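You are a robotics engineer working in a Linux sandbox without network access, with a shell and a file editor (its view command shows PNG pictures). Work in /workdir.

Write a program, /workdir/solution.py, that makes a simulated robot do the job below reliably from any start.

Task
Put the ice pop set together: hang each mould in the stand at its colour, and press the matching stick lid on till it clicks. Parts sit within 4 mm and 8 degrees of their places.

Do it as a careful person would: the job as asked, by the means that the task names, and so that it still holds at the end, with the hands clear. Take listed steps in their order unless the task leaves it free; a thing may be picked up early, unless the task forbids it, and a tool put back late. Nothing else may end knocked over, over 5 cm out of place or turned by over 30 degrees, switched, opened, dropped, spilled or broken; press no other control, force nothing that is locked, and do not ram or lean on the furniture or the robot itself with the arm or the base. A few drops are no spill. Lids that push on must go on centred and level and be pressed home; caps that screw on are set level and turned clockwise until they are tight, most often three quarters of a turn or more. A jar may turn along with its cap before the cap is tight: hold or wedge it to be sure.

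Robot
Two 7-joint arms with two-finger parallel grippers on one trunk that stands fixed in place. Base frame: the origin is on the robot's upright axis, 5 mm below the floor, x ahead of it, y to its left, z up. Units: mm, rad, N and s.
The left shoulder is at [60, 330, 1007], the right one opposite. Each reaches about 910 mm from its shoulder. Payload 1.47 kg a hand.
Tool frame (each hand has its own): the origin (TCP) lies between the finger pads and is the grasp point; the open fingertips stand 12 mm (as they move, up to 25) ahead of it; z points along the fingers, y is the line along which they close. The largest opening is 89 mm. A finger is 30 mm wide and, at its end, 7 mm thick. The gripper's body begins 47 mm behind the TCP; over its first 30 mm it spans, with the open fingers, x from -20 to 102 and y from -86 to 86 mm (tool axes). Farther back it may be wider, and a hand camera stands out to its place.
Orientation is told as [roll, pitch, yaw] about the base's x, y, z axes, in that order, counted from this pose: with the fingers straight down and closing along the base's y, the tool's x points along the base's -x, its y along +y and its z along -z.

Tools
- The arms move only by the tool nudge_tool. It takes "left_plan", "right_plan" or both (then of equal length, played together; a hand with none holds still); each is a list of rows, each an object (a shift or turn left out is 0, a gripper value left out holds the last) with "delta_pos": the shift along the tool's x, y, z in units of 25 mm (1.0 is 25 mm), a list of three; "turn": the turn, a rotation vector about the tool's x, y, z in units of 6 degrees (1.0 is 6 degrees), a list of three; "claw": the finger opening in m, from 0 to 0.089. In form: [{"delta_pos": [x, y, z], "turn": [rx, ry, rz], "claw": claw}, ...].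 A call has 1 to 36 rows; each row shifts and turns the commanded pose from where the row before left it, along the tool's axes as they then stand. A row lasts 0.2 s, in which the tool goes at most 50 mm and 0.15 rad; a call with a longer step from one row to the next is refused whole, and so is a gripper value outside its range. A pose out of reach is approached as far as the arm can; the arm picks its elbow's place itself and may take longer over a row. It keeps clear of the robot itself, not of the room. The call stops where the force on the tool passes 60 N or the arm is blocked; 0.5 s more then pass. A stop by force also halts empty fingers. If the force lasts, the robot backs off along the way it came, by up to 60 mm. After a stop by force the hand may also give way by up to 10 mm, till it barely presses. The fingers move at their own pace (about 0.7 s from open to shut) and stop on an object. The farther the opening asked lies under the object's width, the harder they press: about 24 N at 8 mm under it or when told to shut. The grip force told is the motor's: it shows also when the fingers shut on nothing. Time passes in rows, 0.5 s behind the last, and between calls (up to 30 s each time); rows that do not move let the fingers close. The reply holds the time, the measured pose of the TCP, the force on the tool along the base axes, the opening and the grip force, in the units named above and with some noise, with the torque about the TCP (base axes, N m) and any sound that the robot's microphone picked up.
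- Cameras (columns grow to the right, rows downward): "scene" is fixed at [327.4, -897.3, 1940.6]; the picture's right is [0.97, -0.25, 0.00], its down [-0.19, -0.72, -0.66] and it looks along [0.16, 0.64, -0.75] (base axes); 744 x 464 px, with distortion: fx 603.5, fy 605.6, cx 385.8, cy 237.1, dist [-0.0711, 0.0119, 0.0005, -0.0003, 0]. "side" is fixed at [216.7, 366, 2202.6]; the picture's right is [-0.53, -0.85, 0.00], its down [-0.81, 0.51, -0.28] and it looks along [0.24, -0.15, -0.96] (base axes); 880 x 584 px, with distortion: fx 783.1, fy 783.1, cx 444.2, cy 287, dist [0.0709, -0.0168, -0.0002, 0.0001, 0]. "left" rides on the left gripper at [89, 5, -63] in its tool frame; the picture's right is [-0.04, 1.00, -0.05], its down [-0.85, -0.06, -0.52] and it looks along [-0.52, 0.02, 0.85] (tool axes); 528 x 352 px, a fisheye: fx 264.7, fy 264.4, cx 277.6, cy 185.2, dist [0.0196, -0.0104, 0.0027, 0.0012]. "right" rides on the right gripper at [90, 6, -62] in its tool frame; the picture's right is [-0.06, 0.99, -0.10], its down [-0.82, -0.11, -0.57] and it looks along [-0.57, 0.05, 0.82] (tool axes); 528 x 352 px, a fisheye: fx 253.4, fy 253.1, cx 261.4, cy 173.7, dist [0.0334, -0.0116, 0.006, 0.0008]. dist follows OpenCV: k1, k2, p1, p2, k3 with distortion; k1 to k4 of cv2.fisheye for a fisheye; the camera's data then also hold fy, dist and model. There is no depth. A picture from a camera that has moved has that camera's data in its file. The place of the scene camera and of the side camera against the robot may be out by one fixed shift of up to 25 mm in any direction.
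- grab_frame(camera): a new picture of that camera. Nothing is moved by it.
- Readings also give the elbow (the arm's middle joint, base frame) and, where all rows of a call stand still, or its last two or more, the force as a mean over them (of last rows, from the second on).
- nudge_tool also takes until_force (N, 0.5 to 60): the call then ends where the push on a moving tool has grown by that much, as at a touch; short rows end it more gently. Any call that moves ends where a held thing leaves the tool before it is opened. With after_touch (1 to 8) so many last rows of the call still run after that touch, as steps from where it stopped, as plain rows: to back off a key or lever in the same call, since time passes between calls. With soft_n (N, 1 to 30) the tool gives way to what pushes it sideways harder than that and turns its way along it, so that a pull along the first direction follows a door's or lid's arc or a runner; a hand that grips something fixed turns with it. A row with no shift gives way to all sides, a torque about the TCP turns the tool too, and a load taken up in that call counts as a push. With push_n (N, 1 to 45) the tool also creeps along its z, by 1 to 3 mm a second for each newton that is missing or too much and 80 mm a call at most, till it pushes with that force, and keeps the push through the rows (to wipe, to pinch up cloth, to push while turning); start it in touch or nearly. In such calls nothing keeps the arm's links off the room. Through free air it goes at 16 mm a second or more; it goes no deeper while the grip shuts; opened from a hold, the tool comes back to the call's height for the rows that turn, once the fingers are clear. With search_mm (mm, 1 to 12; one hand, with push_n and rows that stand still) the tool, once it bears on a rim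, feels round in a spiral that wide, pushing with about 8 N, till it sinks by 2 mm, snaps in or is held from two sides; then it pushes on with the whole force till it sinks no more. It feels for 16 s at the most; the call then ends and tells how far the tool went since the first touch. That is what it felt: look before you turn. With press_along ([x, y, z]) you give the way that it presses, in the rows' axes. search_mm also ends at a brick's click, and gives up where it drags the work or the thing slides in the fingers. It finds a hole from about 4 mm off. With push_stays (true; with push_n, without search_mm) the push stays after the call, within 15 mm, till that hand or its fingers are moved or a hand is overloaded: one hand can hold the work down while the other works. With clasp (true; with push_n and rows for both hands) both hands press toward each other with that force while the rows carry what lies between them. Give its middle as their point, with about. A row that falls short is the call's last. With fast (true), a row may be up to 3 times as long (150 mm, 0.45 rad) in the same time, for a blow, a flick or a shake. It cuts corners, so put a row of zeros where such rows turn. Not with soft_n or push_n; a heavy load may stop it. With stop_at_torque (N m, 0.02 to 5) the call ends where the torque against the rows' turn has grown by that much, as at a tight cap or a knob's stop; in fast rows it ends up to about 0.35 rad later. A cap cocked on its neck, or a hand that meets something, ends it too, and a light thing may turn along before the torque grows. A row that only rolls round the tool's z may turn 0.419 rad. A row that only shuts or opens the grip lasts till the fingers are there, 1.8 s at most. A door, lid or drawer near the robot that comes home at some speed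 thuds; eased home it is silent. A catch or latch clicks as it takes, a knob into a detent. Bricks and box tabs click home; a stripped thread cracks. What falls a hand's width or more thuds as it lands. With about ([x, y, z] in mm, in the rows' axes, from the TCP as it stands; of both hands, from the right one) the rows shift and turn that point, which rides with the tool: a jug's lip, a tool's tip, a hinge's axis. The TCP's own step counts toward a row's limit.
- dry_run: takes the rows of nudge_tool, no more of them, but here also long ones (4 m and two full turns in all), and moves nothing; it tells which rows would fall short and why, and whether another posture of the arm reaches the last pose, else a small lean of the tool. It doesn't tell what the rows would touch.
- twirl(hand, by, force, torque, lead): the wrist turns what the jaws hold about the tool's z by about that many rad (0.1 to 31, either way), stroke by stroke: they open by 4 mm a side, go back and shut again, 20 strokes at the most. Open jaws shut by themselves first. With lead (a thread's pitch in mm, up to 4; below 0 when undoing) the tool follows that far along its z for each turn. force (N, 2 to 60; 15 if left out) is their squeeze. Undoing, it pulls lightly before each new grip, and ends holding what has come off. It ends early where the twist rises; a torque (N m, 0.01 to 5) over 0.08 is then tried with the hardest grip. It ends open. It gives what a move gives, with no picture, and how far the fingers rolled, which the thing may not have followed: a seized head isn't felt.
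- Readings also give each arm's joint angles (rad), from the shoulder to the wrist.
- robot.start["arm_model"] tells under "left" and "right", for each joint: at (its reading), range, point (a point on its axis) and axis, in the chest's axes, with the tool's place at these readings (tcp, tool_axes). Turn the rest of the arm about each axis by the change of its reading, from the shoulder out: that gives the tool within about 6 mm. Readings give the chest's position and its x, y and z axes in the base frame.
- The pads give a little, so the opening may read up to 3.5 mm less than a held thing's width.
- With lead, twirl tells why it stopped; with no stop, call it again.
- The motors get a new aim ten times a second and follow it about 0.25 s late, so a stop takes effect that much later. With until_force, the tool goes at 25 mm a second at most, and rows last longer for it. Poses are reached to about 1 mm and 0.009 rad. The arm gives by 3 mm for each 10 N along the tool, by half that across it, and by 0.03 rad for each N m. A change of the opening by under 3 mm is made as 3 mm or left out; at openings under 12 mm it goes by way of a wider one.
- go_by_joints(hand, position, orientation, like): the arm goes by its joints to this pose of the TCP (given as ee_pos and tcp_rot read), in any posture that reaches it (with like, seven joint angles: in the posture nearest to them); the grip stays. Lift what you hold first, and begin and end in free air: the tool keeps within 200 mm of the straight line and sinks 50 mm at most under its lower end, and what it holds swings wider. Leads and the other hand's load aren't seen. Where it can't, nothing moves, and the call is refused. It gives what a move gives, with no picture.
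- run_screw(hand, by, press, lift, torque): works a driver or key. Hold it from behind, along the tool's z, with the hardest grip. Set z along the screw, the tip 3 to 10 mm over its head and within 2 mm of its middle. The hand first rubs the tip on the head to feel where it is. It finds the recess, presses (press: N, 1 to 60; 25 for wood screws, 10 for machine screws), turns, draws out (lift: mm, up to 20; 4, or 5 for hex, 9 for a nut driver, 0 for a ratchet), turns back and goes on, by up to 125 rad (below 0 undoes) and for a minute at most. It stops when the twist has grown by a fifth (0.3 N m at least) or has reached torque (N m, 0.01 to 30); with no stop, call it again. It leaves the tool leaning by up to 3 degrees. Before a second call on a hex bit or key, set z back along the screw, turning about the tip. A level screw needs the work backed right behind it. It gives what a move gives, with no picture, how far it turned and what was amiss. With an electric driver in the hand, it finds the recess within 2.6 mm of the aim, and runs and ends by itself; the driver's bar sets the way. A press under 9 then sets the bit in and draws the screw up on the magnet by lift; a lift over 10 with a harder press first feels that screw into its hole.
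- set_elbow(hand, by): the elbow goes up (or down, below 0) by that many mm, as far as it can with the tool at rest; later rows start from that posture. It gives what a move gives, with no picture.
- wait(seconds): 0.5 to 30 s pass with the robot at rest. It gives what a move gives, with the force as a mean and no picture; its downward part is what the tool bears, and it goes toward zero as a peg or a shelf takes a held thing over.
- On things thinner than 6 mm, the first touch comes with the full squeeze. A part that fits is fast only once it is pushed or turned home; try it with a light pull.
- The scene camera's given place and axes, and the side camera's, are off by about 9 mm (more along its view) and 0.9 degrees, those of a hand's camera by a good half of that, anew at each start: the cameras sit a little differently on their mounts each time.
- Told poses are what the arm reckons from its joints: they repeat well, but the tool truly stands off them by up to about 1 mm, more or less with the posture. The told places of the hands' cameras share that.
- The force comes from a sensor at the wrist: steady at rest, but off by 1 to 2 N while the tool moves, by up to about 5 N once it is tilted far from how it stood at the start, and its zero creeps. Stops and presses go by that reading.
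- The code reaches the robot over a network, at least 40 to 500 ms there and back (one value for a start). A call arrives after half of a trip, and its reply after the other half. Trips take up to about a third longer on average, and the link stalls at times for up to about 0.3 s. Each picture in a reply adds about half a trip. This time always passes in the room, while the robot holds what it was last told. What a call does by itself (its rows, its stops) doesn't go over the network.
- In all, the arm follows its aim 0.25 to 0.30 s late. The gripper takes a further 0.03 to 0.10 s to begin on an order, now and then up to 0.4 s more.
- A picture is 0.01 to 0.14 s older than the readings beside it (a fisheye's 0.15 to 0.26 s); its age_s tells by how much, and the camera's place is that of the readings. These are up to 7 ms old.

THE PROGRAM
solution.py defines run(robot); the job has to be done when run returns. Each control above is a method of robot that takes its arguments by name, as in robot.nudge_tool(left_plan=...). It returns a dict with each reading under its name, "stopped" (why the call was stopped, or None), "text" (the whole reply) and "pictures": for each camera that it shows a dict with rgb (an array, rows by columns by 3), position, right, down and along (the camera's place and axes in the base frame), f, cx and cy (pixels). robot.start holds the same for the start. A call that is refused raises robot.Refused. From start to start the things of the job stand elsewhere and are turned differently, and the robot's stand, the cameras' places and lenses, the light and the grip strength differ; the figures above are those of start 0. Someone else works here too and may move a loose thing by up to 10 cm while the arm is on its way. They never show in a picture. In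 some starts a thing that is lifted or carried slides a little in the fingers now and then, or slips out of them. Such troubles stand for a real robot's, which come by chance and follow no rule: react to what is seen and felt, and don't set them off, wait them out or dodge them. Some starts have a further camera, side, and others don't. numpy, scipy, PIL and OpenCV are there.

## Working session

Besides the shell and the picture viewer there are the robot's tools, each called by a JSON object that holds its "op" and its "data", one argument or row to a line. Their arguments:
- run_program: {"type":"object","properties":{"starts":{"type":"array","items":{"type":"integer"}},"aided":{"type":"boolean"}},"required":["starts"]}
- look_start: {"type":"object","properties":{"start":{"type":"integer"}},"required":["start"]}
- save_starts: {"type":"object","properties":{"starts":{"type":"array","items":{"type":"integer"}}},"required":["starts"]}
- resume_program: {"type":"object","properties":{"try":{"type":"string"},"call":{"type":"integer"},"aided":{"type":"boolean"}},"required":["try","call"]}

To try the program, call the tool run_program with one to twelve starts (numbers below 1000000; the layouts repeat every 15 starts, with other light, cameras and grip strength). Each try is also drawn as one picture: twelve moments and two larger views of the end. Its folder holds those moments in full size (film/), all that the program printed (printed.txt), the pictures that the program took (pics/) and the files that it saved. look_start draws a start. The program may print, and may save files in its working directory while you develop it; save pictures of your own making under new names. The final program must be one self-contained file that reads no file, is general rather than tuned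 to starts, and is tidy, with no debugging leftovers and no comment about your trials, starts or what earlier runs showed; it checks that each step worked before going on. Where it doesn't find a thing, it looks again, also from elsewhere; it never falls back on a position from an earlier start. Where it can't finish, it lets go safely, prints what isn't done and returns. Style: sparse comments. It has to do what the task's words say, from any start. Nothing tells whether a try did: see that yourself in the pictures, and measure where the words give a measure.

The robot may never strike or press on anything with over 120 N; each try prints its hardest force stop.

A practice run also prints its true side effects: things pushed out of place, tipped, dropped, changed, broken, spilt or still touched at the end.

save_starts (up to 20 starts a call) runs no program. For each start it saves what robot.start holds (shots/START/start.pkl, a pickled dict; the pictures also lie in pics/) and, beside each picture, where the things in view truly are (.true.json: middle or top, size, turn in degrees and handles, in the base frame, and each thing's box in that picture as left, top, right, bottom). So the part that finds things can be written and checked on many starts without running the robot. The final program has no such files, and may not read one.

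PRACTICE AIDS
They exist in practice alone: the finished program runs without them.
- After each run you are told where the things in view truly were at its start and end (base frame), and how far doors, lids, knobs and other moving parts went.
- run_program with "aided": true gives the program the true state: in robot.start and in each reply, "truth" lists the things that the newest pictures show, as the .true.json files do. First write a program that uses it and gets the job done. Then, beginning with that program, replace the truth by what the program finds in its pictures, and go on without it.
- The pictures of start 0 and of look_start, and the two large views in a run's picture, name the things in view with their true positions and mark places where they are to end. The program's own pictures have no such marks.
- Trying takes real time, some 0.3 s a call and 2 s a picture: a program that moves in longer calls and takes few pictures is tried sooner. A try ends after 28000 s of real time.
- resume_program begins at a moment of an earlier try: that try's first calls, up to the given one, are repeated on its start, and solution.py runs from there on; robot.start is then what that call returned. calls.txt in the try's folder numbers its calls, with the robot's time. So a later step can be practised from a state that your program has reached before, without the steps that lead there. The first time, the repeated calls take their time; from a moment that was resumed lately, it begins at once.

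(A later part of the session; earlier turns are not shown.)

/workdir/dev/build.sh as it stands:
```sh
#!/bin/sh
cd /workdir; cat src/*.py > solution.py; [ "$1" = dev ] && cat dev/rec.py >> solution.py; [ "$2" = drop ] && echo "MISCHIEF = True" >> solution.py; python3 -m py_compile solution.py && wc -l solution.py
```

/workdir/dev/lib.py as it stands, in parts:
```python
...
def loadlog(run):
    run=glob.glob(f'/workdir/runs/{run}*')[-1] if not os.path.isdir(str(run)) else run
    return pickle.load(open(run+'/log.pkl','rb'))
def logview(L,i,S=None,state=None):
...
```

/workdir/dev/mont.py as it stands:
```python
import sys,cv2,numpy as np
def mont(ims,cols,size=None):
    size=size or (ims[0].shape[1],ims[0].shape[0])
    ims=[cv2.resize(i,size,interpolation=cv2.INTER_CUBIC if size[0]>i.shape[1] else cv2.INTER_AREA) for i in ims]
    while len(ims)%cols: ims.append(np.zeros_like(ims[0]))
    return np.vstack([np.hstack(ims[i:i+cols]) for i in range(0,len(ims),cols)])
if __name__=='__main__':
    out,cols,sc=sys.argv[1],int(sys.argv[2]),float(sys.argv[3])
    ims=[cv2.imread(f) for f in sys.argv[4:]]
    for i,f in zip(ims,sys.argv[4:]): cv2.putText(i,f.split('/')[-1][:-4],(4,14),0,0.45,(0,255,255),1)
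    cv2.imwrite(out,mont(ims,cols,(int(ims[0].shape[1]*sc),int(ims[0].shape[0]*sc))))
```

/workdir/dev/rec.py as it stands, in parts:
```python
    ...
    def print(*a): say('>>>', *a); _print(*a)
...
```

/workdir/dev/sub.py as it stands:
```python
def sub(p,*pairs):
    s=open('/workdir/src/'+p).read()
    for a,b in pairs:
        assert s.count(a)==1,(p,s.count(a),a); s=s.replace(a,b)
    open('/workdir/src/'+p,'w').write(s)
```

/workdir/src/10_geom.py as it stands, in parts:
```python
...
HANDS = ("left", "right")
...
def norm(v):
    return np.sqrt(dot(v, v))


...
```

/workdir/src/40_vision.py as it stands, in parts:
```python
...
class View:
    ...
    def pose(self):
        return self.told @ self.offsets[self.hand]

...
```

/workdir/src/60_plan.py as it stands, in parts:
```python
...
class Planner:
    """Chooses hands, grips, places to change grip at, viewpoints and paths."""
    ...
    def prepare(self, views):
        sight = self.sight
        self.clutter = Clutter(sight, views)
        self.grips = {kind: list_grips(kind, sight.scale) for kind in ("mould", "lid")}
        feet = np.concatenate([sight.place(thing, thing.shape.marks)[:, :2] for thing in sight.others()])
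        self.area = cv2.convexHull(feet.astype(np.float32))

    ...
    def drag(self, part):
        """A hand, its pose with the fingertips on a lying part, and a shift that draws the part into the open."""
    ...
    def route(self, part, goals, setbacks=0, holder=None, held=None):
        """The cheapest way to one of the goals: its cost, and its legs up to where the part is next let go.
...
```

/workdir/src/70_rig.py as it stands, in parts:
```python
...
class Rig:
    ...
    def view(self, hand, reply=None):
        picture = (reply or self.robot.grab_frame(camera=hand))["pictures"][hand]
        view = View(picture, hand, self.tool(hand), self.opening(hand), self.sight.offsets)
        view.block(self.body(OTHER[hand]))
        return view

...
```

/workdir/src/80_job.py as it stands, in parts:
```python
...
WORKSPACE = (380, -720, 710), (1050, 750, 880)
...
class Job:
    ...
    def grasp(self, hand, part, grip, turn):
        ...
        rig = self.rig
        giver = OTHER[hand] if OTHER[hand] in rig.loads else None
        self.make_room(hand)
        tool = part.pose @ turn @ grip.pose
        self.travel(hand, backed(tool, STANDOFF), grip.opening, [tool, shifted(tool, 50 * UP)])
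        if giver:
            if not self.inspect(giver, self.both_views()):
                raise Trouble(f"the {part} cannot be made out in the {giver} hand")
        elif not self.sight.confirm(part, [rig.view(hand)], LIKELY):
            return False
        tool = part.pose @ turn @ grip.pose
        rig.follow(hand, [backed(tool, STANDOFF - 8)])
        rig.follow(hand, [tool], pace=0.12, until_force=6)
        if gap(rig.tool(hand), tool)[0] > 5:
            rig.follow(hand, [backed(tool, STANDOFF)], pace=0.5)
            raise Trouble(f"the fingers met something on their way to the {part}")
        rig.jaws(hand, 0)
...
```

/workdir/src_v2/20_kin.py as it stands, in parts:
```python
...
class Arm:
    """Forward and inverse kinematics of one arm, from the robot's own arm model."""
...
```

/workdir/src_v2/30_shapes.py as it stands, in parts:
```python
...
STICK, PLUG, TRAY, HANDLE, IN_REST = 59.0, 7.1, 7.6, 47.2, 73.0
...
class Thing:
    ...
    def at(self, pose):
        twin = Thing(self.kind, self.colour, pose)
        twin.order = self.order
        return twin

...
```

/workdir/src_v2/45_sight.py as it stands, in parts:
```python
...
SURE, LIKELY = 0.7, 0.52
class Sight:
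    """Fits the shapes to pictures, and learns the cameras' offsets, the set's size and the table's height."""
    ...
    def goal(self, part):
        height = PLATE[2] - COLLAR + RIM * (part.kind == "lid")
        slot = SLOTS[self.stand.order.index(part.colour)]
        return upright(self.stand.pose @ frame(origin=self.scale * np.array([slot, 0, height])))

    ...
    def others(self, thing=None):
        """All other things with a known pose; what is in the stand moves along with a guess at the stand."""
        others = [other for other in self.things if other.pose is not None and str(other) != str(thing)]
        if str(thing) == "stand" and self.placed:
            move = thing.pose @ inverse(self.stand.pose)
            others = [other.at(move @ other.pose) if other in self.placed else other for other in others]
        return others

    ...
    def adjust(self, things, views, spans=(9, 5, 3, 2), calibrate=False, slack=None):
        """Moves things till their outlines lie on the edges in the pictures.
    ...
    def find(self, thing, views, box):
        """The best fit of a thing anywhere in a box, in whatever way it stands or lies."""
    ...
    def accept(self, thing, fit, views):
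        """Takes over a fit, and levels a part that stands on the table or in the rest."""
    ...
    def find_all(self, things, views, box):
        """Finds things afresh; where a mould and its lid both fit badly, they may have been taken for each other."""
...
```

```bash
cd /workdir && sed -n 1,62p src/45_sight.py; echo ...; sed -n '/    def adjust/,$p' src/45_sight.py
```

```text
# ---------------------------------------------------------------- finding things

SURE, LIKELY = 0.7, 0.52


class Sight:
    """Fits the shapes to pictures, and learns the cameras' offsets, the set's size and the table's height."""

    def __init__(self):
        self.offsets = {hand: frame() for hand in HANDS}
        self.scale, self.table = 1.0, None
        self.stand, self.rest = Thing("stand", "white"), Thing("rest", "wood")
        self.moulds, self.lids = ({c: Thing(kind, c) for c in COLOURS} for kind in ("mould", "lid"))
        self.parts = [*self.moulds.values(), *self.lids.values()]
        self.things, self.placed = [self.stand, self.rest, *self.parts], set()
        self.random = np.random.default_rng(0)

    def place(self, thing, points):
        return apply(thing.pose, np.asarray(points, float) * self.scale)

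    def middle(self, thing):
        return self.place(thing, thing.shape.middle[None])[0]

    def goal(self, part):
        height = PLATE[2] - COLLAR + RIM * (part.kind == "lid")
        slot = SLOTS[self.stand.order.index(part.colour)]
        return upright(self.stand.pose @ frame(origin=self.scale * np.array([slot, 0, height])))

    def distance(self, thing, points):
        return thing.shape.distance((points - thing.pose[:3, 3]) @ thing.pose[:3, :3] / self.scale) * self.scale

    def others(self, thing=None):
        """All other things with a known pose; what is in the stand moves along with a guess at the stand."""
        others = [other for other in self.things if other.pose is not None and str(other) != str(thing)]
        if str(thing) == "stand" and self.placed:
            move = thing.pose @ inverse(self.stand.pose)
            others = [other.at(move @ other.pose) if other in self.placed else other for other in others]
        return others

    def behind(self, points, thing, eye):
        local = apply(inverse(thing.pose), np.r_[points, [eye]]) / self.scale
        return np.any([solid.hides(local[:-1], local[-1]) for solid in thing.shape.solids], 0)

    def hidden(self, points, thing, eye):
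        """Which points lie behind another thing, or in front of something of their own colour."""
        hidden, line = np.zeros(len(points), bool), unit(points - eye)
        for other in self.others(thing):
            if (norm(np.cross(line, self.middle(other) - eye)) < other.shape.radius * self.scale).any():
                hidden |= self.behind(eye + 2000 * line if other.colour == thing.colour else points, other, eye)
                if other.kind == "stand" and thing.colour in COLOURS:
                    local = apply(inverse(other.pose), np.r_[points, [eye]]) / self.scale - PLATE[2] * UP
                    onto = local[-1] + (local[:-1] - local[-1]) * local[-1, 2] / (local[-1, 2] - local[:-1, 2:] + 1e-9)
                    label = SLOTS[other.order.index(thing.colour)], LABEL_Y
                    hidden |= (abs(onto[:, :2] - label) < np.add(LABEL, 2)).all(1)
        return hidden

    def covered(self, things, view):
        mask = np.zeros(view.open.shape, np.uint8)
        for thing in things:
            for solid in thing.shape.solids:
                points = self.place(thing, solid.wire)
                if view.local(points)[:, 2].min() > 0:
...
    def adjust(self, things, views, spans=(9, 5, 3, 2), calibrate=False, slack=None):
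        """Moves things till their outlines lie on the edges in the pictures.

        slack: pose axes and the shifts and turns along them that are likely."""
        anchors = [thing.pose for thing in things]
        shared = 6 * len(things)
        for span in spans:
            system = np.zeros((shared + 15, shared + 15))

            def prior(columns, error, sigma, mix=None):
                rows = np.zeros((len(error), len(system)))
                rows[:, columns], rows[:, -1] = np.eye(len(error)) if mix is None else mix, error
                rows /= np.reshape(sigma, (-1, 1))
                system[:] += rows.T @ rows

            for i, (thing, anchor) in enumerate(zip(things, anchors)):
                own, tally = 6 * i + np.arange(6), np.zeros(2)
                for view in self.showing(thing, views):
                    normal, count = self.evidence(thing, view, span)
                    columns = np.r_[own, shared, shared + 2 + 6 * HANDS.index(view.hand) + np.arange(6), -1]
                    system[np.ix_(columns, columns)] += normal
                    tally += count
                thing.match, thing.share = tally[0] / (tally[1] + 300), (tally[0] + 60) / (tally[1] + 100)
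                prior(own, np.zeros(6), [span] * 3 + [span / 40] * 3)
                if slack is not None:
                    moved = np.r_[thing.pose[:3, 3] - anchor[:3, 3], rotvec(thing.pose[:3, :3] @ anchor[:3, :3].T)]
                    mix = np.kron(np.eye(2), slack[0][:3, :3].T)
                    prior(own, mix @ moved, slack[1], mix)
                if thing.base is not None:
                    prior(own[3:5], np.cross(UP, thing.pose[:3, 2])[:2], 0.003)
                    if self.table is not None:
                        above = thing.pose[2, 3] - self.table - thing.base * self.scale
                        prior([own[2], shared + 1], [above], 0.7, [[1, -1]])
            prior([shared, shared + 1], [0, 0], [0.02, 5])
            for i, hand in enumerate(HANDS):
                offset = self.offsets[hand]
                prior(shared + 2 + 6 * i + np.arange(6), np.r_[offset[:3, 3], rotvec(offset[:3, :3])], [4] * 3 + [0.008] * 3)
            size = len(system) - 1 if calibrate else shared
            step = -np.linalg.solve(system[:size, :size], system[:size, -1])
            for thing, (shift, turn) in zip(things, step[:shared].reshape(-1, 2, 3)):
                thing.pose = frame(rot(turn) @ thing.pose[:3, :3], thing.pose[:3, 3] + shift)
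            if calibrate:
                self.scale, self.table = self.scale * (1 + step[shared]), self.table + step[shared + 1]
                for hand, (shift, turn) in zip(HANDS, step[shared + 2:].reshape(-1, 2, 3)):
                    self.offsets[hand] = self.offsets[hand] @ frame(rot(turn), shift)

    def showing(self, thing, views):
        skin = self.place(thing, thing.shape.skin[::7])
        return [v for v in views if norm(v.eye - skin.mean(0)) < 750 and v.shows(skin).mean() > 0.15]

    def spots(self, colour, views, low, high, most=7):
        """Places in a box where the pictures agree on a colour."""
        axes = [np.arange(a, b + 1, 8) for a, b in zip(low, high)]
        points, shape = grid(*axes).astype(np.float32), [len(a) for a in axes]
        hits, seen = np.zeros(len(points)), np.zeros(len(points))
        for view in views:
            key = (tuple(low), tuple(high))
            if view.fields.get("box", (None,))[0] != key:
                flat = np.ravel_multi_index(view.index(view.project(points)), view.open.shape)
                view.fields["box"] = key, flat.astype(np.int32)
            index = view.fields["box"][1]
            seen += view.open.ravel()[index]
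            hits += ((view.nearness(colour) < 2.5) & view.open).ravel()[index]
        votes = ndimage.gaussian_filter((ramp(hits / (seen + 0.5), 0.35, 0.8) * (hits > 1)).reshape(shape), 1.6)
        peaks = np.flatnonzero((votes == ndimage.maximum_filter(votes, 7)) & (votes > 0.02))
        return points[peaks[np.argsort(-votes.ravel()[peaks])][:most]].astype(float)

    def misfit(self, poses, marks, views, blobs=None):
        """How far, in mm, marked points of each pose lie from their colours, and blobs of colour from them."""
        total, weight = np.full(len(poses), 3.0), 0.5
        for view in views:
            size = norm(poses[:, :3, 3] - view.eye)[:, None] / view.focal[0]
            for points, colour in marks:
                pixels = view.project(apply(poses, points * self.scale))
                index = view.index(pixels)
                far = view.nearness(colour)[index] * size
                if blobs:
                    far = np.where(blobs[view][1][index], np.minimum(far, 2), far)
                total += (12 * far / (far + 8) * view.open[index]).mean(1)
                weight = weight + view.open[index].mean(1)
            if blobs and len(blobs[view][0]):
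                far = cdist(blobs[view][0], pixels.reshape(-1, 2)).reshape(-1, *pixels.shape[:2]).min(2).T
                far = np.maximum(far * size - 4, 0)
                total += (12 * far / (far + 8)).mean(1)
                weight = weight + 1
        return total / weight

    def blob(self, part, view, spot):
        """Some pixels of the patch of colour that a spot lies in, and where other things may hide it."""
        rows, columns = np.nonzero(view.masks[part.colour] & view.open)
        pixels = np.c_[columns, rows]
        rays = view.rays(pixels) @ view.pose[:3, :3].T
        away = norm(np.cross(rays, spot - view.eye))
        patches = ndimage.label(view.masks[part.colour])[0][rows, columns]
        keep = np.isin(patches, patches[away < 12]) & (away < 75)
        for mate in self.others(part):
            if mate.colour == part.colour:
                keep &= ~self.behind(view.eye + 2000 * rays, mate, view.eye)
        return pixels[keep][::1 + keep.sum() // 40], self.covered(self.others(part), view)

    def climb(self, poses, marks, views, pivot, level, keep=12, blobs=None):
        """Improves the likeliest poses by trial and gives those that differ, best first."""
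        cost, pivot = self.misfit(poses, marks, views, blobs)[:, None], frame(origin=pivot * self.scale)
        for size in (8, 7, 5, 4, 3, 2.5, 2, 1.5):
            poses = poses[np.argsort(cost.min(1))[:int(np.ceil(keep * size / 5))]]
            trial = self.random.normal(size=(len(poses), 24, 2, 3)) * size * self.random.random((len(poses), 24, 2, 1))
            trial[:, 0] = 0
            turn = trial[:, :, 1] * (UP / 90 if level else 1 / 35)
            turn = rot(turn.reshape(-1, 3)).reshape(len(poses), -1, 3, 3)
            centred = (poses @ pivot)[:, None]
            tried = frame(turn @ centred[..., :3, :3], centred[..., :3, 3] + trial[:, :, 0]) @ inverse(pivot)
            cost = self.misfit(tried.reshape(-1, 4, 4), marks, views, blobs).reshape(len(poses), -1)
            poses = tried[np.arange(len(poses)), cost.argmin(1)]
        distinct = []
        for i in np.argsort(cost.min(1)):
            if cost[i].min() < 4 and all(np.any(gap(poses[i], p) > np.array([15, 0.4])) for p in distinct):
                distinct.append(poses[i])
        return distinct

    def stand_guesses(self, views, box):
        top = PLATE[2]
        plate = np.r_[grid([-113, -57, 0, 57, 113], [-30, 0, 38], [top]), grid(SLOTS, [38], [top])]
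        labels = [grid([x - 12, x, x + 12], [LABEL_Y], [top]) for x in SLOTS]
        turns = frame(rot(np.radians(np.arange(0, 360, 10))[:, None] * UP))
        if self.stand.pose is not None:
            marks = [(plate, "white"), *zip(labels, self.stand.order)]
            marks += [(grid([x], [-18, 0, 18], [top + 12]), colour) for x, colour in zip(SLOTS, self.stand.order)
                      if self.moulds[colour] in self.placed]
            steps = range(-144, 145, 16)
            seeds = shifted(self.stand.pose @ turns[np.arange(-5, 6), None], grid(steps, steps, [0])).reshape(-1, 4, 4)
            for pose in self.climb(seeds, marks, views, top * UP, True, keep=8)[:3]:
                yield self.stand.at(pose), views
        marks = [(plate, "white"), (np.concatenate(labels), "label")]
        for spot in np.concatenate([self.spots(colour, views, *box) for colour in ("purple", "green")]):
            seeds = np.concatenate([shifted(turns, spot) @ frame(origin=-label[1] * self.scale) for label in labels])
            for pose, slots in itertools.product(self.climb(seeds, marks, views, top * UP, True, keep=6)[:2], (0, 1, -1)):
                stand = self.stand.at(pose @ frame(origin=slots * np.diff(SLOTS)[0] * self.scale * EX))
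                cost = [{c: self.misfit(stand.pose[None], [(label, c)], views)[0] for c in COLOURS} for label in labels]
                stand.order = min(itertools.permutations(COLOURS), key=lambda o: sum(k[c] for k, c in zip(cost, o)))
                if sorted(k[c] for k, c in zip(cost, stand.order))[2] < 6:
                    yield stand, views

    def rest_guesses(self, views, box):
        skin = self.rest.shape.skin
        marks = [(skin[::9], "coloured"), (skin[4::19], "wood")]
        turns = frame(rot(np.radians(np.arange(0, 180, 10))[:, None] * UP))
        for spot in self.spots("wood", views, *box):
            seeds = shifted(turns, [*spot[:2], self.table])[:, None] @ frame(origin=grid(range(-100, 101, 20), [-20, 0, 20], [0]))
            for pose in self.climb(seeds.reshape(-1, 4, 4), marks, views, 0 * UP, True, keep=5)[:2]:
                yield self.rest.at(pose), views

    def part_guesses(self, part, views, box):
        shape = part.shape
        yaws = rot(np.radians(np.arange(0, 360, 15))[:, None] * UP)
        turns = [yaws[:12], yaws[:12] @ TOOL_DOWN]
        for tilt, roll in itertools.product((30, 55, 78, 106, 135), (0, 45, 90, 135)):
            turns.append(yaws[::1 if roll == 0 else 2] @ rot(np.radians(tilt) * EY) @ rot(np.radians(roll) * UP))
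        turns = frame(np.concatenate(turns)) @ frame(origin=-(shape.heart + 7 * UP) * self.scale)
        flip = frame(TOOL_DOWN, 2 * shape.heart * self.scale)
        marks = [(shape.marks, part.colour)]
        mates = [other for other in self.others(part) if other.colour == part.colour]
        for spot in self.spots(part.colour, views, *box):
            near = [v for v in views if v.shows(spot[None])[0]]
            near = sorted(near, key=lambda v: norm(v.eye - spot) + 20 * v.nearness(part.colour)[v.index(v.project(spot))])[:6]
            if len(near) < 2 or any(self.distance(mate, spot) < 0 for mate in mates):
                continue
            blobs = {view: self.blob(part, view, spot) for view in near}
            poses = self.climb(shifted(turns, spot), marks, near, shape.heart, False, 12, blobs)[:3]
            for pose in poses[:1]:
                poses += [pose @ flip, pose @ frame(rot(0.6 * UP)), pose @ frame(rot(-0.6 * UP))]
            for pose in poses + self.climb(shifted(turns[:12], spot), marks, near, shape.heart, True, 3, blobs)[:1]:
                yield part.at(pose), near

    def credit(self, thing):
        """How well a fit matches, less what speaks against its pose."""
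        if thing.pose is None or thing.kind in ("stand", "rest"):
            return thing.match
        sunk = self.table - self.place(thing, thing.shape.skin)[:, 2].min()
        return thing.match - 0.4 * ramp(sunk, 4, 15) - 0.25 * (thing.kind == "lid" and thing.pose[2, 2] < -0.85)

    def find(self, thing, views, box):
        """The best fit of a thing anywhere in a box, in whatever way it stands or lies."""
        if thing.kind in ("mould", "lid"):
            guesses = self.part_guesses(thing, views, box)
        else:
            guesses = (self.stand_guesses if thing is self.stand else self.rest_guesses)(views, box)
        best = thing.at(None)
        for guess, near in guesses:
            self.adjust([guess], near, (9, 6, 5) if self.table is None else (9, 5, 3, 2))
            best = max(best, guess, key=self.credit)
        if best.pose is not None:
            self.adjust([best], sorted(self.showing(best, views), key=lambda v: -self.agreement(best, v))[:6], (4, 3, 2))
        return best

    def accept(self, thing, fit, views):
        """Takes over a fit, and levels a part that stands on the table or in the rest."""
        thing.pose, thing.order, thing.base, thing.match = fit.pose, fit.order, fit.base, fit.match
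        for part in self.placed:
            part.pose = self.goal(part)
        if thing.base is None and thing.pose[2, 2] > 0.985:
            base = IN_REST if thing.kind == "lid" else 0
            if abs(thing.pose[2, 3] - self.table - base * self.scale) < 5.5:
                thing.base = base
                self.adjust([thing], views, (3, 2))

    def find_all(self, things, views, box):
        """Finds things afresh; where a mould and its lid both fit badly, they may have been taken for each other."""
        def attempt(order):
            for thing in order:
                thing.pose, thing.match = None, 0
            for thing in order:
                fit = self.find(thing, views, box)
                if self.credit(fit) > 0.45:
                    self.accept(thing, fit, views)
            return sum(thing.match for thing in order)

        attempt(things)
        for colour in COLOURS:
            pair = [self.moulds[colour], self.lids[colour]]
            first = sum(part.match for part in pair)
            if set(pair) <= set(things) and first < 2 * SURE and attempt(pair[::-1]) < first:
                attempt(pair)

    def confirm(self, thing, views, least):
        """Tells whether a thing is still about where it was, and refines its pose if so."""
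        fit = thing.at(thing.pose)
        fit.base = thing.base
        tilt = 0.7 / thing.shape.radius
        self.adjust([fit], views, (6, 4, 3, 2), slack=(frame(), [2, 2, 0.7, tilt, tilt, 3 * tilt]))
        if fit.share > least:
            self.accept(thing, fit, [])
        return fit.share > least

    def refresh(self, views, skip):
        """Follows up any other thing that has visibly left its place."""
        for thing in self.others(skip):
            fit, centre = thing.at(thing.pose), self.middle(thing)
            near = [view for view in views if norm(view.eye - centre) < 480]
            self.adjust([fit], near, (3, 2), slack=(frame(), [1.5] * 3 + [0.03] * 3))
            if thing not in self.placed and fit.share < (0.4 if thing in self.parts else LIKELY):
                fit = self.find(thing, views, self.around(centre, 140))
                if self.credit(fit) > SURE:
                    self.accept(thing, fit, views)

    def around(self, centre, reach):
        return (*(centre[:2] - reach), self.table), (*(centre[:2] + reach), self.table + 150)

    def agreement(self, thing, view):
        hits, points = self.evidence(thing, view, 3)[1]
        return hits / (points + 300)
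```

```bash
cd /workdir/dev && export OMP_NUM_THREADS=1; python3 - <<'E'
from sub import sub
sub('45_sight.py',('''        thing.pose, thing.order, thing.base, thing.match = fit.pose, fit.order, fit.base, fit.match
        for part in self.placed:
            part.pose = self.goal(part)
        if thing.base is None and thing.pose[2, 2] > 0.985:
            base = IN_REST if thing.kind == "lid" else 0
            if abs(thing.pose[2, 3] - self.table - base * self.scale) < 5.5:
                thing.base = base
                self.adjust([thing], views, (3, 2))
''','''        level = thing.at(fit.pose)
        level.base = IN_REST if thing.kind == "lid" else 0
        if views and fit.base is None and fit.pose[2, 2] > 0.985:
            if abs(fit.pose[2, 3] - self.table - level.base * self.scale) < 5.5:
                self.adjust([fit, level], views, (3, 2, 2))
                fit = level if level.match > fit.match - 0.15 else fit
        thing.pose, thing.order, thing.base, thing.match = fit.pose, fit.order, fit.base, fit.match
        for part in self.placed:
            part.pose = self.goal(part)
'''))
sub('80_job.py',("[rig.view(hand)], LIKELY):","[rig.view(hand)], LIKELY / (1 + self.setbacks[part] / 2)):"))
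E
cat > moved.py <<'E'
from lib import *
for run in sorted(sum([glob.glob(f'/workdir/runs/{r}*') for r in sys.argv[1:]],[])):
    L=loadlog(run); last={}; held=set(); out=[]
    for i,e in enumerate(L['pics']):
        held|={l[0] for l in e['loads'].values()}
        for n,t in e['truth'].items():
            c=np.array(t['centre'],float); name=n.replace('ice pop ','').replace('stick ','')
            if n in last and norm(c-last[n])>6 and name not in held: out.append(f"p{i+1}({e['by']}) {name} {(c-last[n]).round()}")
            last[n]=c
    print(run[14:],out[:6])
E
python3 moved.py 009 010 011 016
```

```text
009_start0 []
009_start106 []
009_start111 []
010_start107 []
010_start108 ['p101(grasp) green lid [-12.   6.  -8.]']
010_start109 []
010_start110 []
011_start112 ['p7(picture) cashew soda can [ -96. -218.    0.]', 'p10(picture) cashew soda can [ 96. 218.   0.]', 'p11(picture) cashew soda can [ -96. -218.    0.]', 'p14(picture) cashew soda can [ 96. 218.   0.]', 'p15(picture) cashew soda can [ -96. -218.    0.]', 'p17(picture) cashew soda can [ 96. 218.   0.]']
011_start113 []
011_start114 []
011_start115 []
011_start116 []
011_start117 ['p22(picture) orange mould [ 43.  42. -29.]']
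011_start118 []
011_start119 []
016_start113 []
016_start114 []
016_start117 []
016_start119 ['p31(picture) purple lid [-60.   1.   0.]']
```

```bash
cd /workdir && dev/build.sh dev
```

```text
1998 solution.py
```

{"op": "run_program", "data": {
  "starts": [300,301,302,303,304,305,306,307,308,309,310,311],
  "aided": true
}}

```text
start 300: the program did not end by itself; ended at 139 s after 86 calls; force stops 0; side effects: none; picture: runs/017_start300/film.png
truly, at the start (base frame, mm): mould stand middle [734.0, 114.0, 783.0], turned -169.0 degrees; orange ice pop mould middle [569.0, 277.0, 788.0], turned -87.0 degrees; purple ice pop mould middle [686.0, 297.0, 788.0], turned -38.0 degrees; green ice pop mould middle [768.0, 397.0, 788.0], turned -97.0 degrees; pink ice pop mould middle [556.0, 460.0, 788.0], turned -166.0 degrees; orange stick lid middle [616.0, -204.0, 812.0], turned 88.0 degrees; purple stick lid middle [616.0, -147.0, 812.0], turned 90.0 degrees; green stick lid middle [602.0, -361.0, 760.0], turned -126.0 degrees; pink stick lid middle [616.0, -91.0, 812.0], turned 90.0 degrees; wooden lid rest middle [616.0, -175.0, 778.0], turned -90.0 degrees
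truly, at the end (base frame, mm): mould stand middle [734.0, 114.0, 783.0], turned -169.0 degrees; orange ice pop mould middle [569.0, 277.0, 788.0], turned -87.0 degrees; purple ice pop mould middle [686.0, 297.0, 788.0], turned -38.0 degrees; green ice pop mould middle [768.0, 397.0, 788.0], turned -97.0 degrees; pink ice pop mould middle [556.0, 460.0, 788.0], turned -166.0 degrees; orange stick lid middle [616.0, -204.0, 812.0], turned 88.0 degrees; purple stick lid middle [616.0, -147.0, 812.0], turned 90.0 degrees; green stick lid middle [602.0, -361.0, 760.0], turned -126.0 degrees; pink stick lid middle [616.0, -91.0, 812.0], turned 90.0 degrees; wooden lid rest middle [616.0, -175.0, 778.0], turned -90.0 degrees; pickled chilli jar middle [785.0, -325.0, 805.0], turned 171.0 degrees; leaflet middle [1011.0, 285.0, 885.0], turned -81.0 degrees

start 301: the program ran to its end; ended at 758 s after 460 calls; force stops 0; side effects: none; picture: runs/017_start301/film.png
truly, at the start (base frame, mm): mould stand middle [820.0, 161.0, 787.0], turned -33.0 degrees; orange ice pop mould middle [567.0, 241.0, 793.0], turned -9.0 degrees; purple ice pop mould middle [484.0, 408.0, 793.0], turned 166.0 degrees; green ice pop mould middle [639.0, 495.0, 793.0], turned 126.0 degrees; pink ice pop mould middle [699.0, 308.0, 793.0], turned -64.0 degrees; orange stick lid middle [597.0, -43.0, 817.0], turned 102.0 degrees; purple stick lid middle [626.0, 40.0, 772.0], turned 99.0 degrees; green stick lid middle [673.0, -191.0, 765.0], turned 102.0 degrees; pink stick lid middle [609.0, -100.0, 817.0], turned -49.0 degrees; dish soap bottle middle [719.0, -363.0, 844.0], turned -46.0 degrees
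truly, at the end (base frame, mm): mould stand middle [822.0, 160.0, 787.0], turned -33.0 degrees; orange ice pop mould middle [749.0, 207.0, 801.0], turned -32.0 degrees; purple ice pop mould middle [798.0, 176.0, 801.0], turned 147.0 degrees; green ice pop mould middle [847.0, 145.0, 801.0], turned 147.0 degrees; pink ice pop mould middle [894.0, 113.0, 801.0], turned -33.0 degrees; orange stick lid middle [749.0, 207.0, 839.0], turned 147.0 degrees; purple stick lid middle [798.0, 176.0, 839.0], turned 146.0 degrees; green stick lid middle [847.0, 145.0, 839.0], turned 147.0 degrees; pink stick lid middle [894.0, 113.0, 839.0], turned 147.0 degrees
Setback: the orange lid slipped out of the left hand.
All moulds hang in the stand with their lids on.

start 302: the program ran to its end; ended at 750 s after 464 calls; force stops 0; side effects: none; picture: runs/017_start302/film.png
truly, at the start (base frame, mm): mould stand middle [687.0, 62.0, 781.0], turned 172.0 degrees; orange ice pop mould middle [789.0, 322.0, 786.0], turned 79.0 degrees; purple ice pop mould middle [866.0, 184.0, 786.0], turned -118.0 degrees; green ice pop mould middle [637.0, 198.0, 786.0], turned 78.0 degrees; pink ice pop mould middle [712.0, 265.0, 786.0], turned -71.0 degrees; orange stick lid middle [545.0, -323.0, 810.0], turned 95.0 degrees; purple stick lid middle [608.0, -62.0, 758.0], turned -134.0 degrees; green stick lid middle [558.0, -211.0, 810.0], turned 109.0 degrees; pink stick lid middle [551.0, -267.0, 810.0], turned -97.0 degrees; wooden lid rest middle [555.0, -239.0, 776.0], turned -97.0 degrees; mate tea box middle [771.0, -199.0, 808.0], turned 160.0 degrees
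truly, at the end (base frame, mm): mould stand middle [680.0, 66.0, 781.0], turned 173.0 degrees; orange ice pop mould middle [764.0, 56.0, 795.0], turned -8.0 degrees; purple ice pop mould middle [707.0, 62.0, 795.0], turned 173.0 degrees; green ice pop mould middle [651.0, 70.0, 795.0], turned -7.0 degrees; pink ice pop mould middle [595.0, 76.0, 795.0], turned 173.0 degrees; orange stick lid middle [764.0, 56.0, 832.0], turned 172.0 degrees; purple stick lid middle [707.0, 62.0, 832.0], turned -8.0 degrees; green stick lid middle [651.0, 70.0, 832.0], turned -7.0 degrees; pink stick lid middle [595.0, 76.0, 832.0], turned 173.0 degrees; cornmeal box middle [706.0, 517.0, 823.0], turned -19.0 degrees
Setback: the orange lid cannot go into its place the way it sits in the fingers.
All moulds hang in the stand with their lids on.

start 303: the program ran to its end; ended at 669 s after 381 calls; force stops 0; side effects: none; picture: runs/017_start303/film.png
truly, at the start (base frame, mm): mould stand middle [663.0, 276.0, 782.0], turned -166.0 degrees; orange ice pop mould middle [485.0, 292.0, 787.0], turned 35.0 degrees; purple ice pop mould middle [666.0, 405.0, 787.0], turned -137.0 degrees; green ice pop mould middle [532.0, 533.0, 787.0], turned -5.0 degrees; pink ice pop mould middle [482.0, 449.0, 787.0], turned -98.0 degrees; orange stick lid middle [714.0, -143.0, 760.0], turned -70.0 degrees; purple stick lid middle [678.0, 78.0, 760.0], turned 24.0 degrees; green stick lid middle [761.0, -225.0, 760.0], turned 29.0 degrees; pink stick lid middle [654.0, -55.0, 760.0], turned -116.0 degrees; wooden lid rest middle [799.0, -35.0, 777.0], turned -62.0 degrees
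truly, at the end (base frame, mm): mould stand middle [666.0, 277.0, 782.0], turned -166.0 degrees; orange ice pop mould middle [744.0, 297.0, 795.0], turned -166.0 degrees; purple ice pop mould middle [692.0, 284.0, 795.0], turned -166.0 degrees; green ice pop mould middle [641.0, 271.0, 795.0], turned -166.0 degrees; pink ice pop mould middle [589.0, 258.0, 795.0], turned -165.0 degrees; orange stick lid middle [744.0, 297.0, 829.0], turned -166.0 degrees; purple stick lid middle [692.0, 284.0, 829.0], turned -166.0 degrees; green stick lid middle [641.0, 271.0, 829.0], turned -166.0 degrees; pink stick lid middle [589.0, 258.0, 829.0], turned -166.0 degrees
All moulds hang in the stand with their lids on.

start 304: the program ran to its end; ended at 774 s after 440 calls; force stops 0; side effects: none; picture: runs/017_start304/film.png
truly, at the start (base frame, mm): mould stand middle [701.0, 184.0, 779.0], turned -10.0 degrees; orange ice pop mould middle [847.0, 350.0, 784.0], turned -147.0 degrees; purple ice pop mould middle [603.0, 449.0, 784.0], turned -23.0 degrees; green ice pop mould middle [760.0, 351.0, 784.0], turned 48.0 degrees; pink ice pop mould middle [563.0, 309.0, 784.0], turned 138.0 degrees; orange stick lid middle [602.0, -61.0, 757.0], turned 159.0 degrees; purple stick lid middle [674.0, 107.0, 757.0], turned -55.0 degrees; green stick lid middle [791.0, -115.0, 763.0], turned -12.0 degrees; pink stick lid middle [683.0, -36.0, 807.0], turned 76.0 degrees; wooden lid rest middle [688.0, -63.0, 774.0], turned -81.0 degrees
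truly, at the end (base frame, mm): mould stand middle [697.0, 189.0, 779.0], turned -11.0 degrees; orange ice pop mould middle [616.0, 204.0, 792.0], turned 169.0 degrees; purple ice pop mould middle [670.0, 193.0, 792.0], turned 170.0 degrees; green ice pop mould middle [724.0, 184.0, 792.0], turned -10.0 degrees; pink ice pop mould middle [777.0, 173.0, 792.0], turned 170.0 degrees; orange stick lid middle [616.0, 204.0, 828.0], turned 169.0 degrees; purple stick lid middle [670.0, 193.0, 828.0], turned 169.0 degrees; green stick lid middle [724.0, 184.0, 828.0], turned 170.0 degrees; pink stick lid middle [777.0, 173.0, 828.0], turned 169.0 degrees
All moulds hang in the stand with their lids on.

start 305: the program ran to its end; ended at 598 s after 392 calls; force stops 0; side effects: none; picture: runs/017_start305/film.png
truly, at the start (base frame, mm): mould stand middle [737.0, -192.0, 787.0], turned 130.0 degrees; orange ice pop mould middle [732.0, 117.0, 793.0], turned -100.0 degrees; purple ice pop mould middle [803.0, 313.0, 793.0], turned 22.0 degrees; green ice pop mould middle [590.0, 96.0, 793.0], turned -39.0 degrees; pink ice pop mould middle [674.0, 260.0, 793.0], turned -64.0 degrees; orange stick lid middle [519.0, -307.0, 816.0], turned -103.0 degrees; purple stick lid middle [546.0, -133.0, 764.0], turned -39.0 degrees; green stick lid middle [501.0, -360.0, 816.0], turned -107.0 degrees; pink stick lid middle [538.0, -255.0, 816.0], turned -115.0 degrees; wooden lid rest middle [529.0, -281.0, 782.0], turned -109.0 degrees; peach tin middle [662.0, -361.0, 807.0], turned 126.0 degrees
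truly, at the end (base frame, mm): mould stand middle [729.0, -185.0, 787.0], turned 130.0 degrees; orange ice pop mould middle [783.0, -248.0, 801.0], turned 130.0 degrees; purple ice pop mould middle [747.0, -207.0, 801.0], turned -51.0 degrees; green ice pop mould middle [711.0, -163.0, 801.0], turned -50.0 degrees; pink ice pop mould middle [675.0, -120.0, 801.0], turned -50.0 degrees; orange stick lid middle [783.0, -248.0, 837.0], turned -51.0 degrees; purple stick lid middle [747.0, -207.0, 837.0], turned 130.0 degrees; green stick lid middle [711.0, -163.0, 837.0], turned -50.0 degrees; pink stick lid middle [675.0, -120.0, 837.0], turned -50.0 degrees
All moulds hang in the stand with their lids on.

start 306: the program did not end by itself; ended at 117 s after 72 calls; force stops 0; side effects: none; picture: runs/017_start306/film.png
truly, at the start (base frame, mm): mould stand middle [623.0, 19.0, 766.0], turned 90.0 degrees; orange ice pop mould middle [721.0, 176.0, 771.0], turned 95.0 degrees; purple ice pop mould middle [702.0, 288.0, 771.0], turned 12.0 degrees; green ice pop mould middle [836.0, 254.0, 771.0], turned 132.0 degrees; pink ice pop mould middle [553.0, 197.0, 771.0], turned -92.0 degrees; orange stick lid middle [628.0, -269.0, 793.0], turned 93.0 degrees; purple stick lid middle [624.0, -322.0, 793.0], turned -102.0 degrees; green stick lid middle [588.0, -462.0, 744.0], turned -53.0 degrees; pink stick lid middle [631.0, -215.0, 793.0], turned -93.0 degrees; plastic beaker middle [543.0, 410.0, 783.0], turned 25.0 degrees; wooden lid rest middle [626.0, -295.0, 761.0], turned -93.0 degrees
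truly, at the end (base frame, mm): mould stand middle [623.0, 19.0, 766.0], turned 90.0 degrees; orange ice pop mould middle [721.0, 176.0, 771.0], turned 95.0 degrees; purple ice pop mould middle [702.0, 288.0, 771.0], turned 12.0 degrees; green ice pop mould middle [836.0, 254.0, 771.0], turned 132.0 degrees; pink ice pop mould middle [553.0, 197.0, 771.0], turned -92.0 degrees; orange stick lid middle [628.0, -269.0, 793.0], turned 93.0 degrees; purple stick lid middle [624.0, -322.0, 793.0], turned -102.0 degrees; green stick lid middle [588.0, -462.0, 744.0], turned -53.0 degrees; pink stick lid middle [631.0, -215.0, 793.0], turned -93.0 degrees; plastic beaker middle [543.0, 410.0, 783.0], turned 25.0 degrees

start 307: the program ran to its end; ended at 683 s after 407 calls; force stops 0; side effects: none; picture: runs/017_start307/film.png
truly, at the start (base frame, mm): mould stand middle [725.0, 39.0, 786.0], turned 160.0 degrees; orange ice pop mould middle [616.0, 317.0, 791.0], turned -92.0 degrees; purple ice pop mould middle [531.0, 322.0, 791.0], turned 171.0 degrees; green ice pop mould middle [762.0, 261.0, 791.0], turned -110.0 degrees; pink ice pop mould middle [645.0, 415.0, 791.0], turned -161.0 degrees; orange stick lid middle [711.0, -238.0, 770.0], turned 98.0 degrees; purple stick lid middle [648.0, -142.0, 815.0], turned 84.0 degrees; green stick lid middle [680.0, -349.0, 761.0], turned 51.0 degrees; pink stick lid middle [638.0, -84.0, 815.0], turned 84.0 degrees
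truly, at the end (base frame, mm): mould stand middle [727.0, 38.0, 786.0], turned 160.0 degrees; orange ice pop mould middle [811.0, 8.0, 799.0], turned -20.0 degrees; purple ice pop mould middle [755.0, 28.0, 799.0], turned 160.0 degrees; green ice pop mould middle [700.0, 48.0, 799.0], turned 159.0 degrees; pink ice pop mould middle [645.0, 68.0, 799.0], turned 160.0 degrees; orange stick lid middle [811.0, 8.0, 838.0], turned 160.0 degrees; purple stick lid middle [755.0, 28.0, 838.0], turned 161.0 degrees; green stick lid middle [700.0, 48.0, 838.0], turned 161.0 degrees; pink stick lid middle [645.0, 68.0, 838.0], turned 160.0 degrees
All moulds hang in the stand with their lids on.

start 308: the program ran to its end; ended at 636 s after 405 calls; force stops 0; side effects: none; picture: runs/017_start308/film.png
truly, at the start (base frame, mm): mould stand middle [816.0, 187.0, 768.0], turned -79.0 degrees; orange ice pop mould middle [556.0, 591.0, 773.0], turned -28.0 degrees; purple ice pop mould middle [607.0, 393.0, 773.0], turned -98.0 degrees; green ice pop mould middle [661.0, 281.0, 773.0], turned 32.0 degrees; pink ice pop mould middle [701.0, 195.0, 773.0], turned 110.0 degrees; orange stick lid middle [698.0, -43.0, 797.0], turned 119.0 degrees; purple stick lid middle [597.0, 48.0, 753.0], turned 125.0 degrees; green stick lid middle [715.0, -213.0, 745.0], turned -126.0 degrees; pink stick lid middle [671.0, 6.0, 797.0], turned 125.0 degrees; wooden lid rest middle [684.0, -19.0, 763.0], turned -61.0 degrees
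truly, at the end (base frame, mm): mould stand middle [819.0, 186.0, 768.0], turned -79.0 degrees; orange ice pop mould middle [804.0, 268.0, 782.0], turned -80.0 degrees; purple ice pop mould middle [815.0, 213.0, 782.0], turned -79.0 degrees; green ice pop mould middle [824.0, 157.0, 782.0], turned 100.0 degrees; pink ice pop mould middle [835.0, 101.0, 782.0], turned 101.0 degrees; orange stick lid middle [804.0, 268.0, 819.0], turned 101.0 degrees; purple stick lid middle [815.0, 213.0, 819.0], turned -79.0 degrees; green stick lid middle [824.0, 157.0, 819.0], turned -80.0 degrees; pink stick lid middle [835.0, 101.0, 819.0], turned 101.0 degrees; returnable bottle middle [707.0, 538.0, 869.0], turned 161.0 degrees
All moulds hang in the stand with their lids on.

start 309: the program ran to its end; ended at 616 s after 380 calls; force stops 0; side effects: none; picture: runs/017_start309/film.png
truly, at the start (base frame, mm): mould stand middle [698.0, -13.0, 775.0], turned 33.0 degrees; orange ice pop mould middle [765.0, 333.0, 780.0], turned 171.0 degrees; purple ice pop mould middle [647.0, 322.0, 780.0], turned -46.0 degrees; green ice pop mould middle [714.0, 171.0, 780.0], turned -20.0 degrees; pink ice pop mould middle [736.0, 271.0, 780.0], turned -84.0 degrees; orange stick lid middle [633.0, -330.0, 802.0], turned 109.0 degrees; purple stick lid middle [633.0, -225.0, 802.0], turned 90.0 degrees; green stick lid middle [618.0, -457.0, 754.0], turned 31.0 degrees; pink stick lid middle [633.0, -278.0, 802.0], turned 87.0 degrees; milk caramel jar middle [508.0, -346.0, 800.0], turned -108.0 degrees
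truly, at the end (base frame, mm): mould stand middle [699.0, -12.0, 775.0], turned 34.0 degrees; orange ice pop mould middle [633.0, -55.0, 788.0], turned -145.0 degrees; purple ice pop mould middle [677.0, -26.0, 788.0], turned -146.0 degrees; green ice pop mould middle [720.0, 3.0, 788.0], turned -146.0 degrees; pink ice pop mould middle [765.0, 32.0, 788.0], turned -146.0 degrees; orange stick lid middle [633.0, -55.0, 822.0], turned 34.0 degrees; purple stick lid middle [677.0, -26.0, 822.0], turned 34.0 degrees; green stick lid middle [720.0, 3.0, 822.0], turned -146.0 degrees; pink stick lid middle [765.0, 32.0, 822.0], turned 34.0 degrees; milk caramel jar middle [508.0, -346.0, 800.0], turned -108.0 degrees
Setback: the green mould slipped out of the left hand.
All moulds hang in the stand with their lids on.

start 310: the program ran to its end; ended at 705 s after 437 calls; force stops 0; side effects: none; picture: runs/017_start310/film.png
truly, at the start (base frame, mm): mould stand middle [751.0, -187.0, 769.0], turned 71.0 degrees; orange ice pop mould middle [609.0, 154.0, 774.0], turned -112.0 degrees; purple ice pop mould middle [659.0, 67.0, 774.0], turned 172.0 degrees; green ice pop mould middle [788.0, 67.0, 774.0], turned -178.0 degrees; pink ice pop mould middle [723.0, 229.0, 774.0], turned 43.0 degrees; orange stick lid middle [581.0, -142.0, 796.0], turned -68.0 degrees; purple stick lid middle [584.0, -196.0, 796.0], turned 92.0 degrees; green stick lid middle [588.0, -390.0, 746.0], turned 111.0 degrees; pink stick lid middle [587.0, -250.0, 796.0], turned 101.0 degrees; wooden lid rest middle [585.0, -223.0, 764.0], turned -87.0 degrees
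truly, at the end (base frame, mm): mould stand middle [756.0, -186.0, 769.0], turned 71.0 degrees; orange ice pop mould middle [729.0, -263.0, 782.0], turned -109.0 degrees; purple ice pop mould middle [747.0, -212.0, 782.0], turned 71.0 degrees; green ice pop mould middle [765.0, -160.0, 782.0], turned -109.0 degrees; pink ice pop mould middle [783.0, -110.0, 782.0], turned 70.0 degrees; orange stick lid middle [729.0, -263.0, 817.0], turned -109.0 degrees; purple stick lid middle [747.0, -212.0, 817.0], turned 71.0 degrees; green stick lid middle [765.0, -160.0, 817.0], turned -109.0 degrees; pink stick lid middle [783.0, -110.0, 817.0], turned -109.0 degrees; milk caramel jar middle [515.0, -569.0, 792.0], turned 158.0 degrees
Setback: the pink mould slipped out of the left hand.
All moulds hang in the stand with their lids on.

start 311: the program ran to its end; ended at 643 s after 386 calls; force stops 0; side effects: none; picture: runs/017_start311/film.png
truly, at the start (base frame, mm): mould stand middle [779.0, 52.0, 784.0], turned 6.0 degrees; orange ice pop mould middle [687.0, 382.0, 789.0], turned -162.0 degrees; purple ice pop mould middle [753.0, 258.0, 789.0], turned -147.0 degrees; green ice pop mould middle [589.0, 304.0, 789.0], turned 131.0 degrees; pink ice pop mould middle [600.0, 102.0, 789.0], turned -14.0 degrees; orange stick lid middle [614.0, -105.0, 813.0], turned 115.0 degrees; purple stick lid middle [632.0, -220.0, 813.0], turned 99.0 degrees; green stick lid middle [694.0, -273.0, 767.0], turned 4.0 degrees; pink stick lid middle [623.0, -163.0, 813.0], turned 126.0 degrees; pepper seedling middle [773.0, -471.0, 807.0], turned 66.0 degrees
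truly, at the end (base frame, mm): mould stand middle [779.0, 52.0, 784.0], turned 6.0 degrees; orange ice pop mould middle [694.0, 42.0, 797.0], turned 7.0 degrees; purple ice pop mould middle [751.0, 48.0, 797.0], turned -174.0 degrees; green ice pop mould middle [808.0, 54.0, 797.0], turned -174.0 degrees; pink ice pop mould middle [865.0, 61.0, 797.0], turned 7.0 degrees; orange stick lid middle [694.0, 42.0, 836.0], turned 7.0 degrees; purple stick lid middle [751.0, 48.0, 836.0], turned 6.0 degrees; green stick lid middle [808.0, 54.0, 836.0], turned -173.0 degrees; pink stick lid middle [865.0, 61.0, 836.0], turned -173.0 degrees
All moulds hang in the stand with their lids on.
```

```bash
cd /workdir; ls -la runs/017_start300 runs/017_start306 | head -30; tail -3 runs/017_start300/calls.txt runs/017_start306/calls.txt; cat runs/017_start300/printed.txt runs/017_start300/log.txt | tail -5 | cut -c1-200; free -m; ls runs/017_start300/pics | head -30 | tr '\n' ' '; grep -h cpu runs/017*/log.txt | tr '\n' ' '
```

```text
runs/017_start300:
total 1652
drwxr-xr-x  4 agent agent    4096 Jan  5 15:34 .
drwxr-xr-x 55 agent agent    4096 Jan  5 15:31 ..
-rw-r--r--  1 agent agent    1679 Jan  1  1970 calls.txt
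drwxr-xr-x  2 agent agent    4096 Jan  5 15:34 film
-rw-r--r--  1 agent agent 1555923 Jan  1  1970 film.png
-rw-r--r--  1 agent agent     644 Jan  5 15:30 log.txt
drwxr-xr-x  2 agent agent    4096 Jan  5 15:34 pics
-rw-r--r--  1 agent agent       0 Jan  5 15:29 printed.txt
-rw-r--r--  1 agent agent  107738 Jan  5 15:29 solution.py

runs/017_start306:
total 1544
drwxr-xr-x  4 agent agent    4096 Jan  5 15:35 .
drwxr-xr-x 55 agent agent    4096 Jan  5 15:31 ..
-rw-r--r--  1 agent agent    1398 Jan  1  1970 calls.txt
drwxr-xr-x  2 agent agent    4096 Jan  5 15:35 film
-rw-r--r--  1 agent agent 1441824 Jan  1  1970 film.png
-rw-r--r--  1 agent agent     648 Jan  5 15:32 log.txt
drwxr-xr-x  2 agent agent    4096 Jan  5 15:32 pics
-rw-r--r--  1 agent agent       0 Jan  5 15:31 printed.txt
-rw-r--r--  1 agent agent  107738 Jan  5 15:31 solution.py
[55 p13 t69] cannot follow right [ 0.1  0.5 -0.6  1.2  0.3  1.1  0.8]
[58 p13 t73] swing right
[59 p13 t73] cannot follow right [-0.2  0.5 -0.1  0.9  0.   1.3  0.9]
[60 p13 t73] cannot follow right [-0.2  0.5 -0.1  0.9  0.   1.3  0.9]
[63 p13 t75] cannot follow right [-0.2  0.5 -0.1  0.9  0.   1.3  0.9]
               total        used        free      shared  buff/cache   available
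Mem:            3983         349        3383          13         477        3634
Swap:              0           0           0
000_left.json 000_left.png 000_right.json 000_right.png 000_scene.json 000_scene.png 000_side.json 000_side.png 001_left.json 001_left.png 002_right.json 002_right.png 013_left.json 013_left.png 017_left.json 017_left.png 020_left.json 020_left.png 024_left.json 024_left.png 027_left.json 027_left.png 038_left.json 038_left.png 042_left.json 042_left.png 045_left.json 045_left.png 051_right.json 051_right.png [458 p114 t758] cpu 81 [462 p109 t750] cpu 74 [379 p91 t668] cpu 56 [438 p104 t774] cpu 69 [390 p93 t598] cpu 59 [405 p96 t682] cpu 66 [403 p97 t636] cpu 66 [378 p96 t616] cpu 55 [435 p109 t705] cpu 63 [384 p94 t643] cpu 66 tail: option used in invalid context -- 3
```

```bash
cd /workdir/dev && export OMP_NUM_THREADS=1; cat > t_mem.py <<'E'
from lib import *
import tracemalloc,resource
L=loadlog(sys.argv[1]); S=Sight(); tracemalloc.start(); t0=time.time()
def mark(n):
    global t0
    c,p=tracemalloc.get_traced_memory(); print(n,'now',c>>20,'peak',p>>20,'rss',resource.getrusage(0).ru_maxrss>>10,'time',round(time.time()-t0,1)); tracemalloc.reset_peak(); t0=time.time()
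mark('start')
V=[logview(L,i,S)[1] for i in range(1,17)]; mark('views')
st=S.find(S.stand,V,WORKSPACE); S.accept(S.stand,st,V); S.table=st.pose[2,3]; mark('stand')
for things in ([S.rest,*S.moulds.values()],[S.rest,*S.parts]):
    S.adjust(S.others(),V,(8,6,4,3,2),calibrate=True); S.find_all([t for t in things if t.match<SURE+.1],V,WORKSPACE); mark('find')
P=Planner(S,{h:Arm(L['start'],h) for h in HANDS}); P.prepare(V); mark('prepare')
del V; t=S.lids['green']; P.route(t,S.goal(t)[None],9); mark('route'); P.drag(t); mark('drag')
E
python3 t_mem.py 017_start301
```

```text
start now 0 peak 0 rss 111 time 0.0
views now 93 peak 116 rss 243 time 1.3
stand now 182 peak 183 rss 311 time 13.2
find now 205 peak 222 rss 354 time 29.8
find now 205 peak 222 rss 354 time 32.3
prepare now 210 peak 265 rss 407 time 1.5
route now 6 peak 210 rss 408 time 5.1
drag now 6 peak 45 rss 408 time 1.6
```

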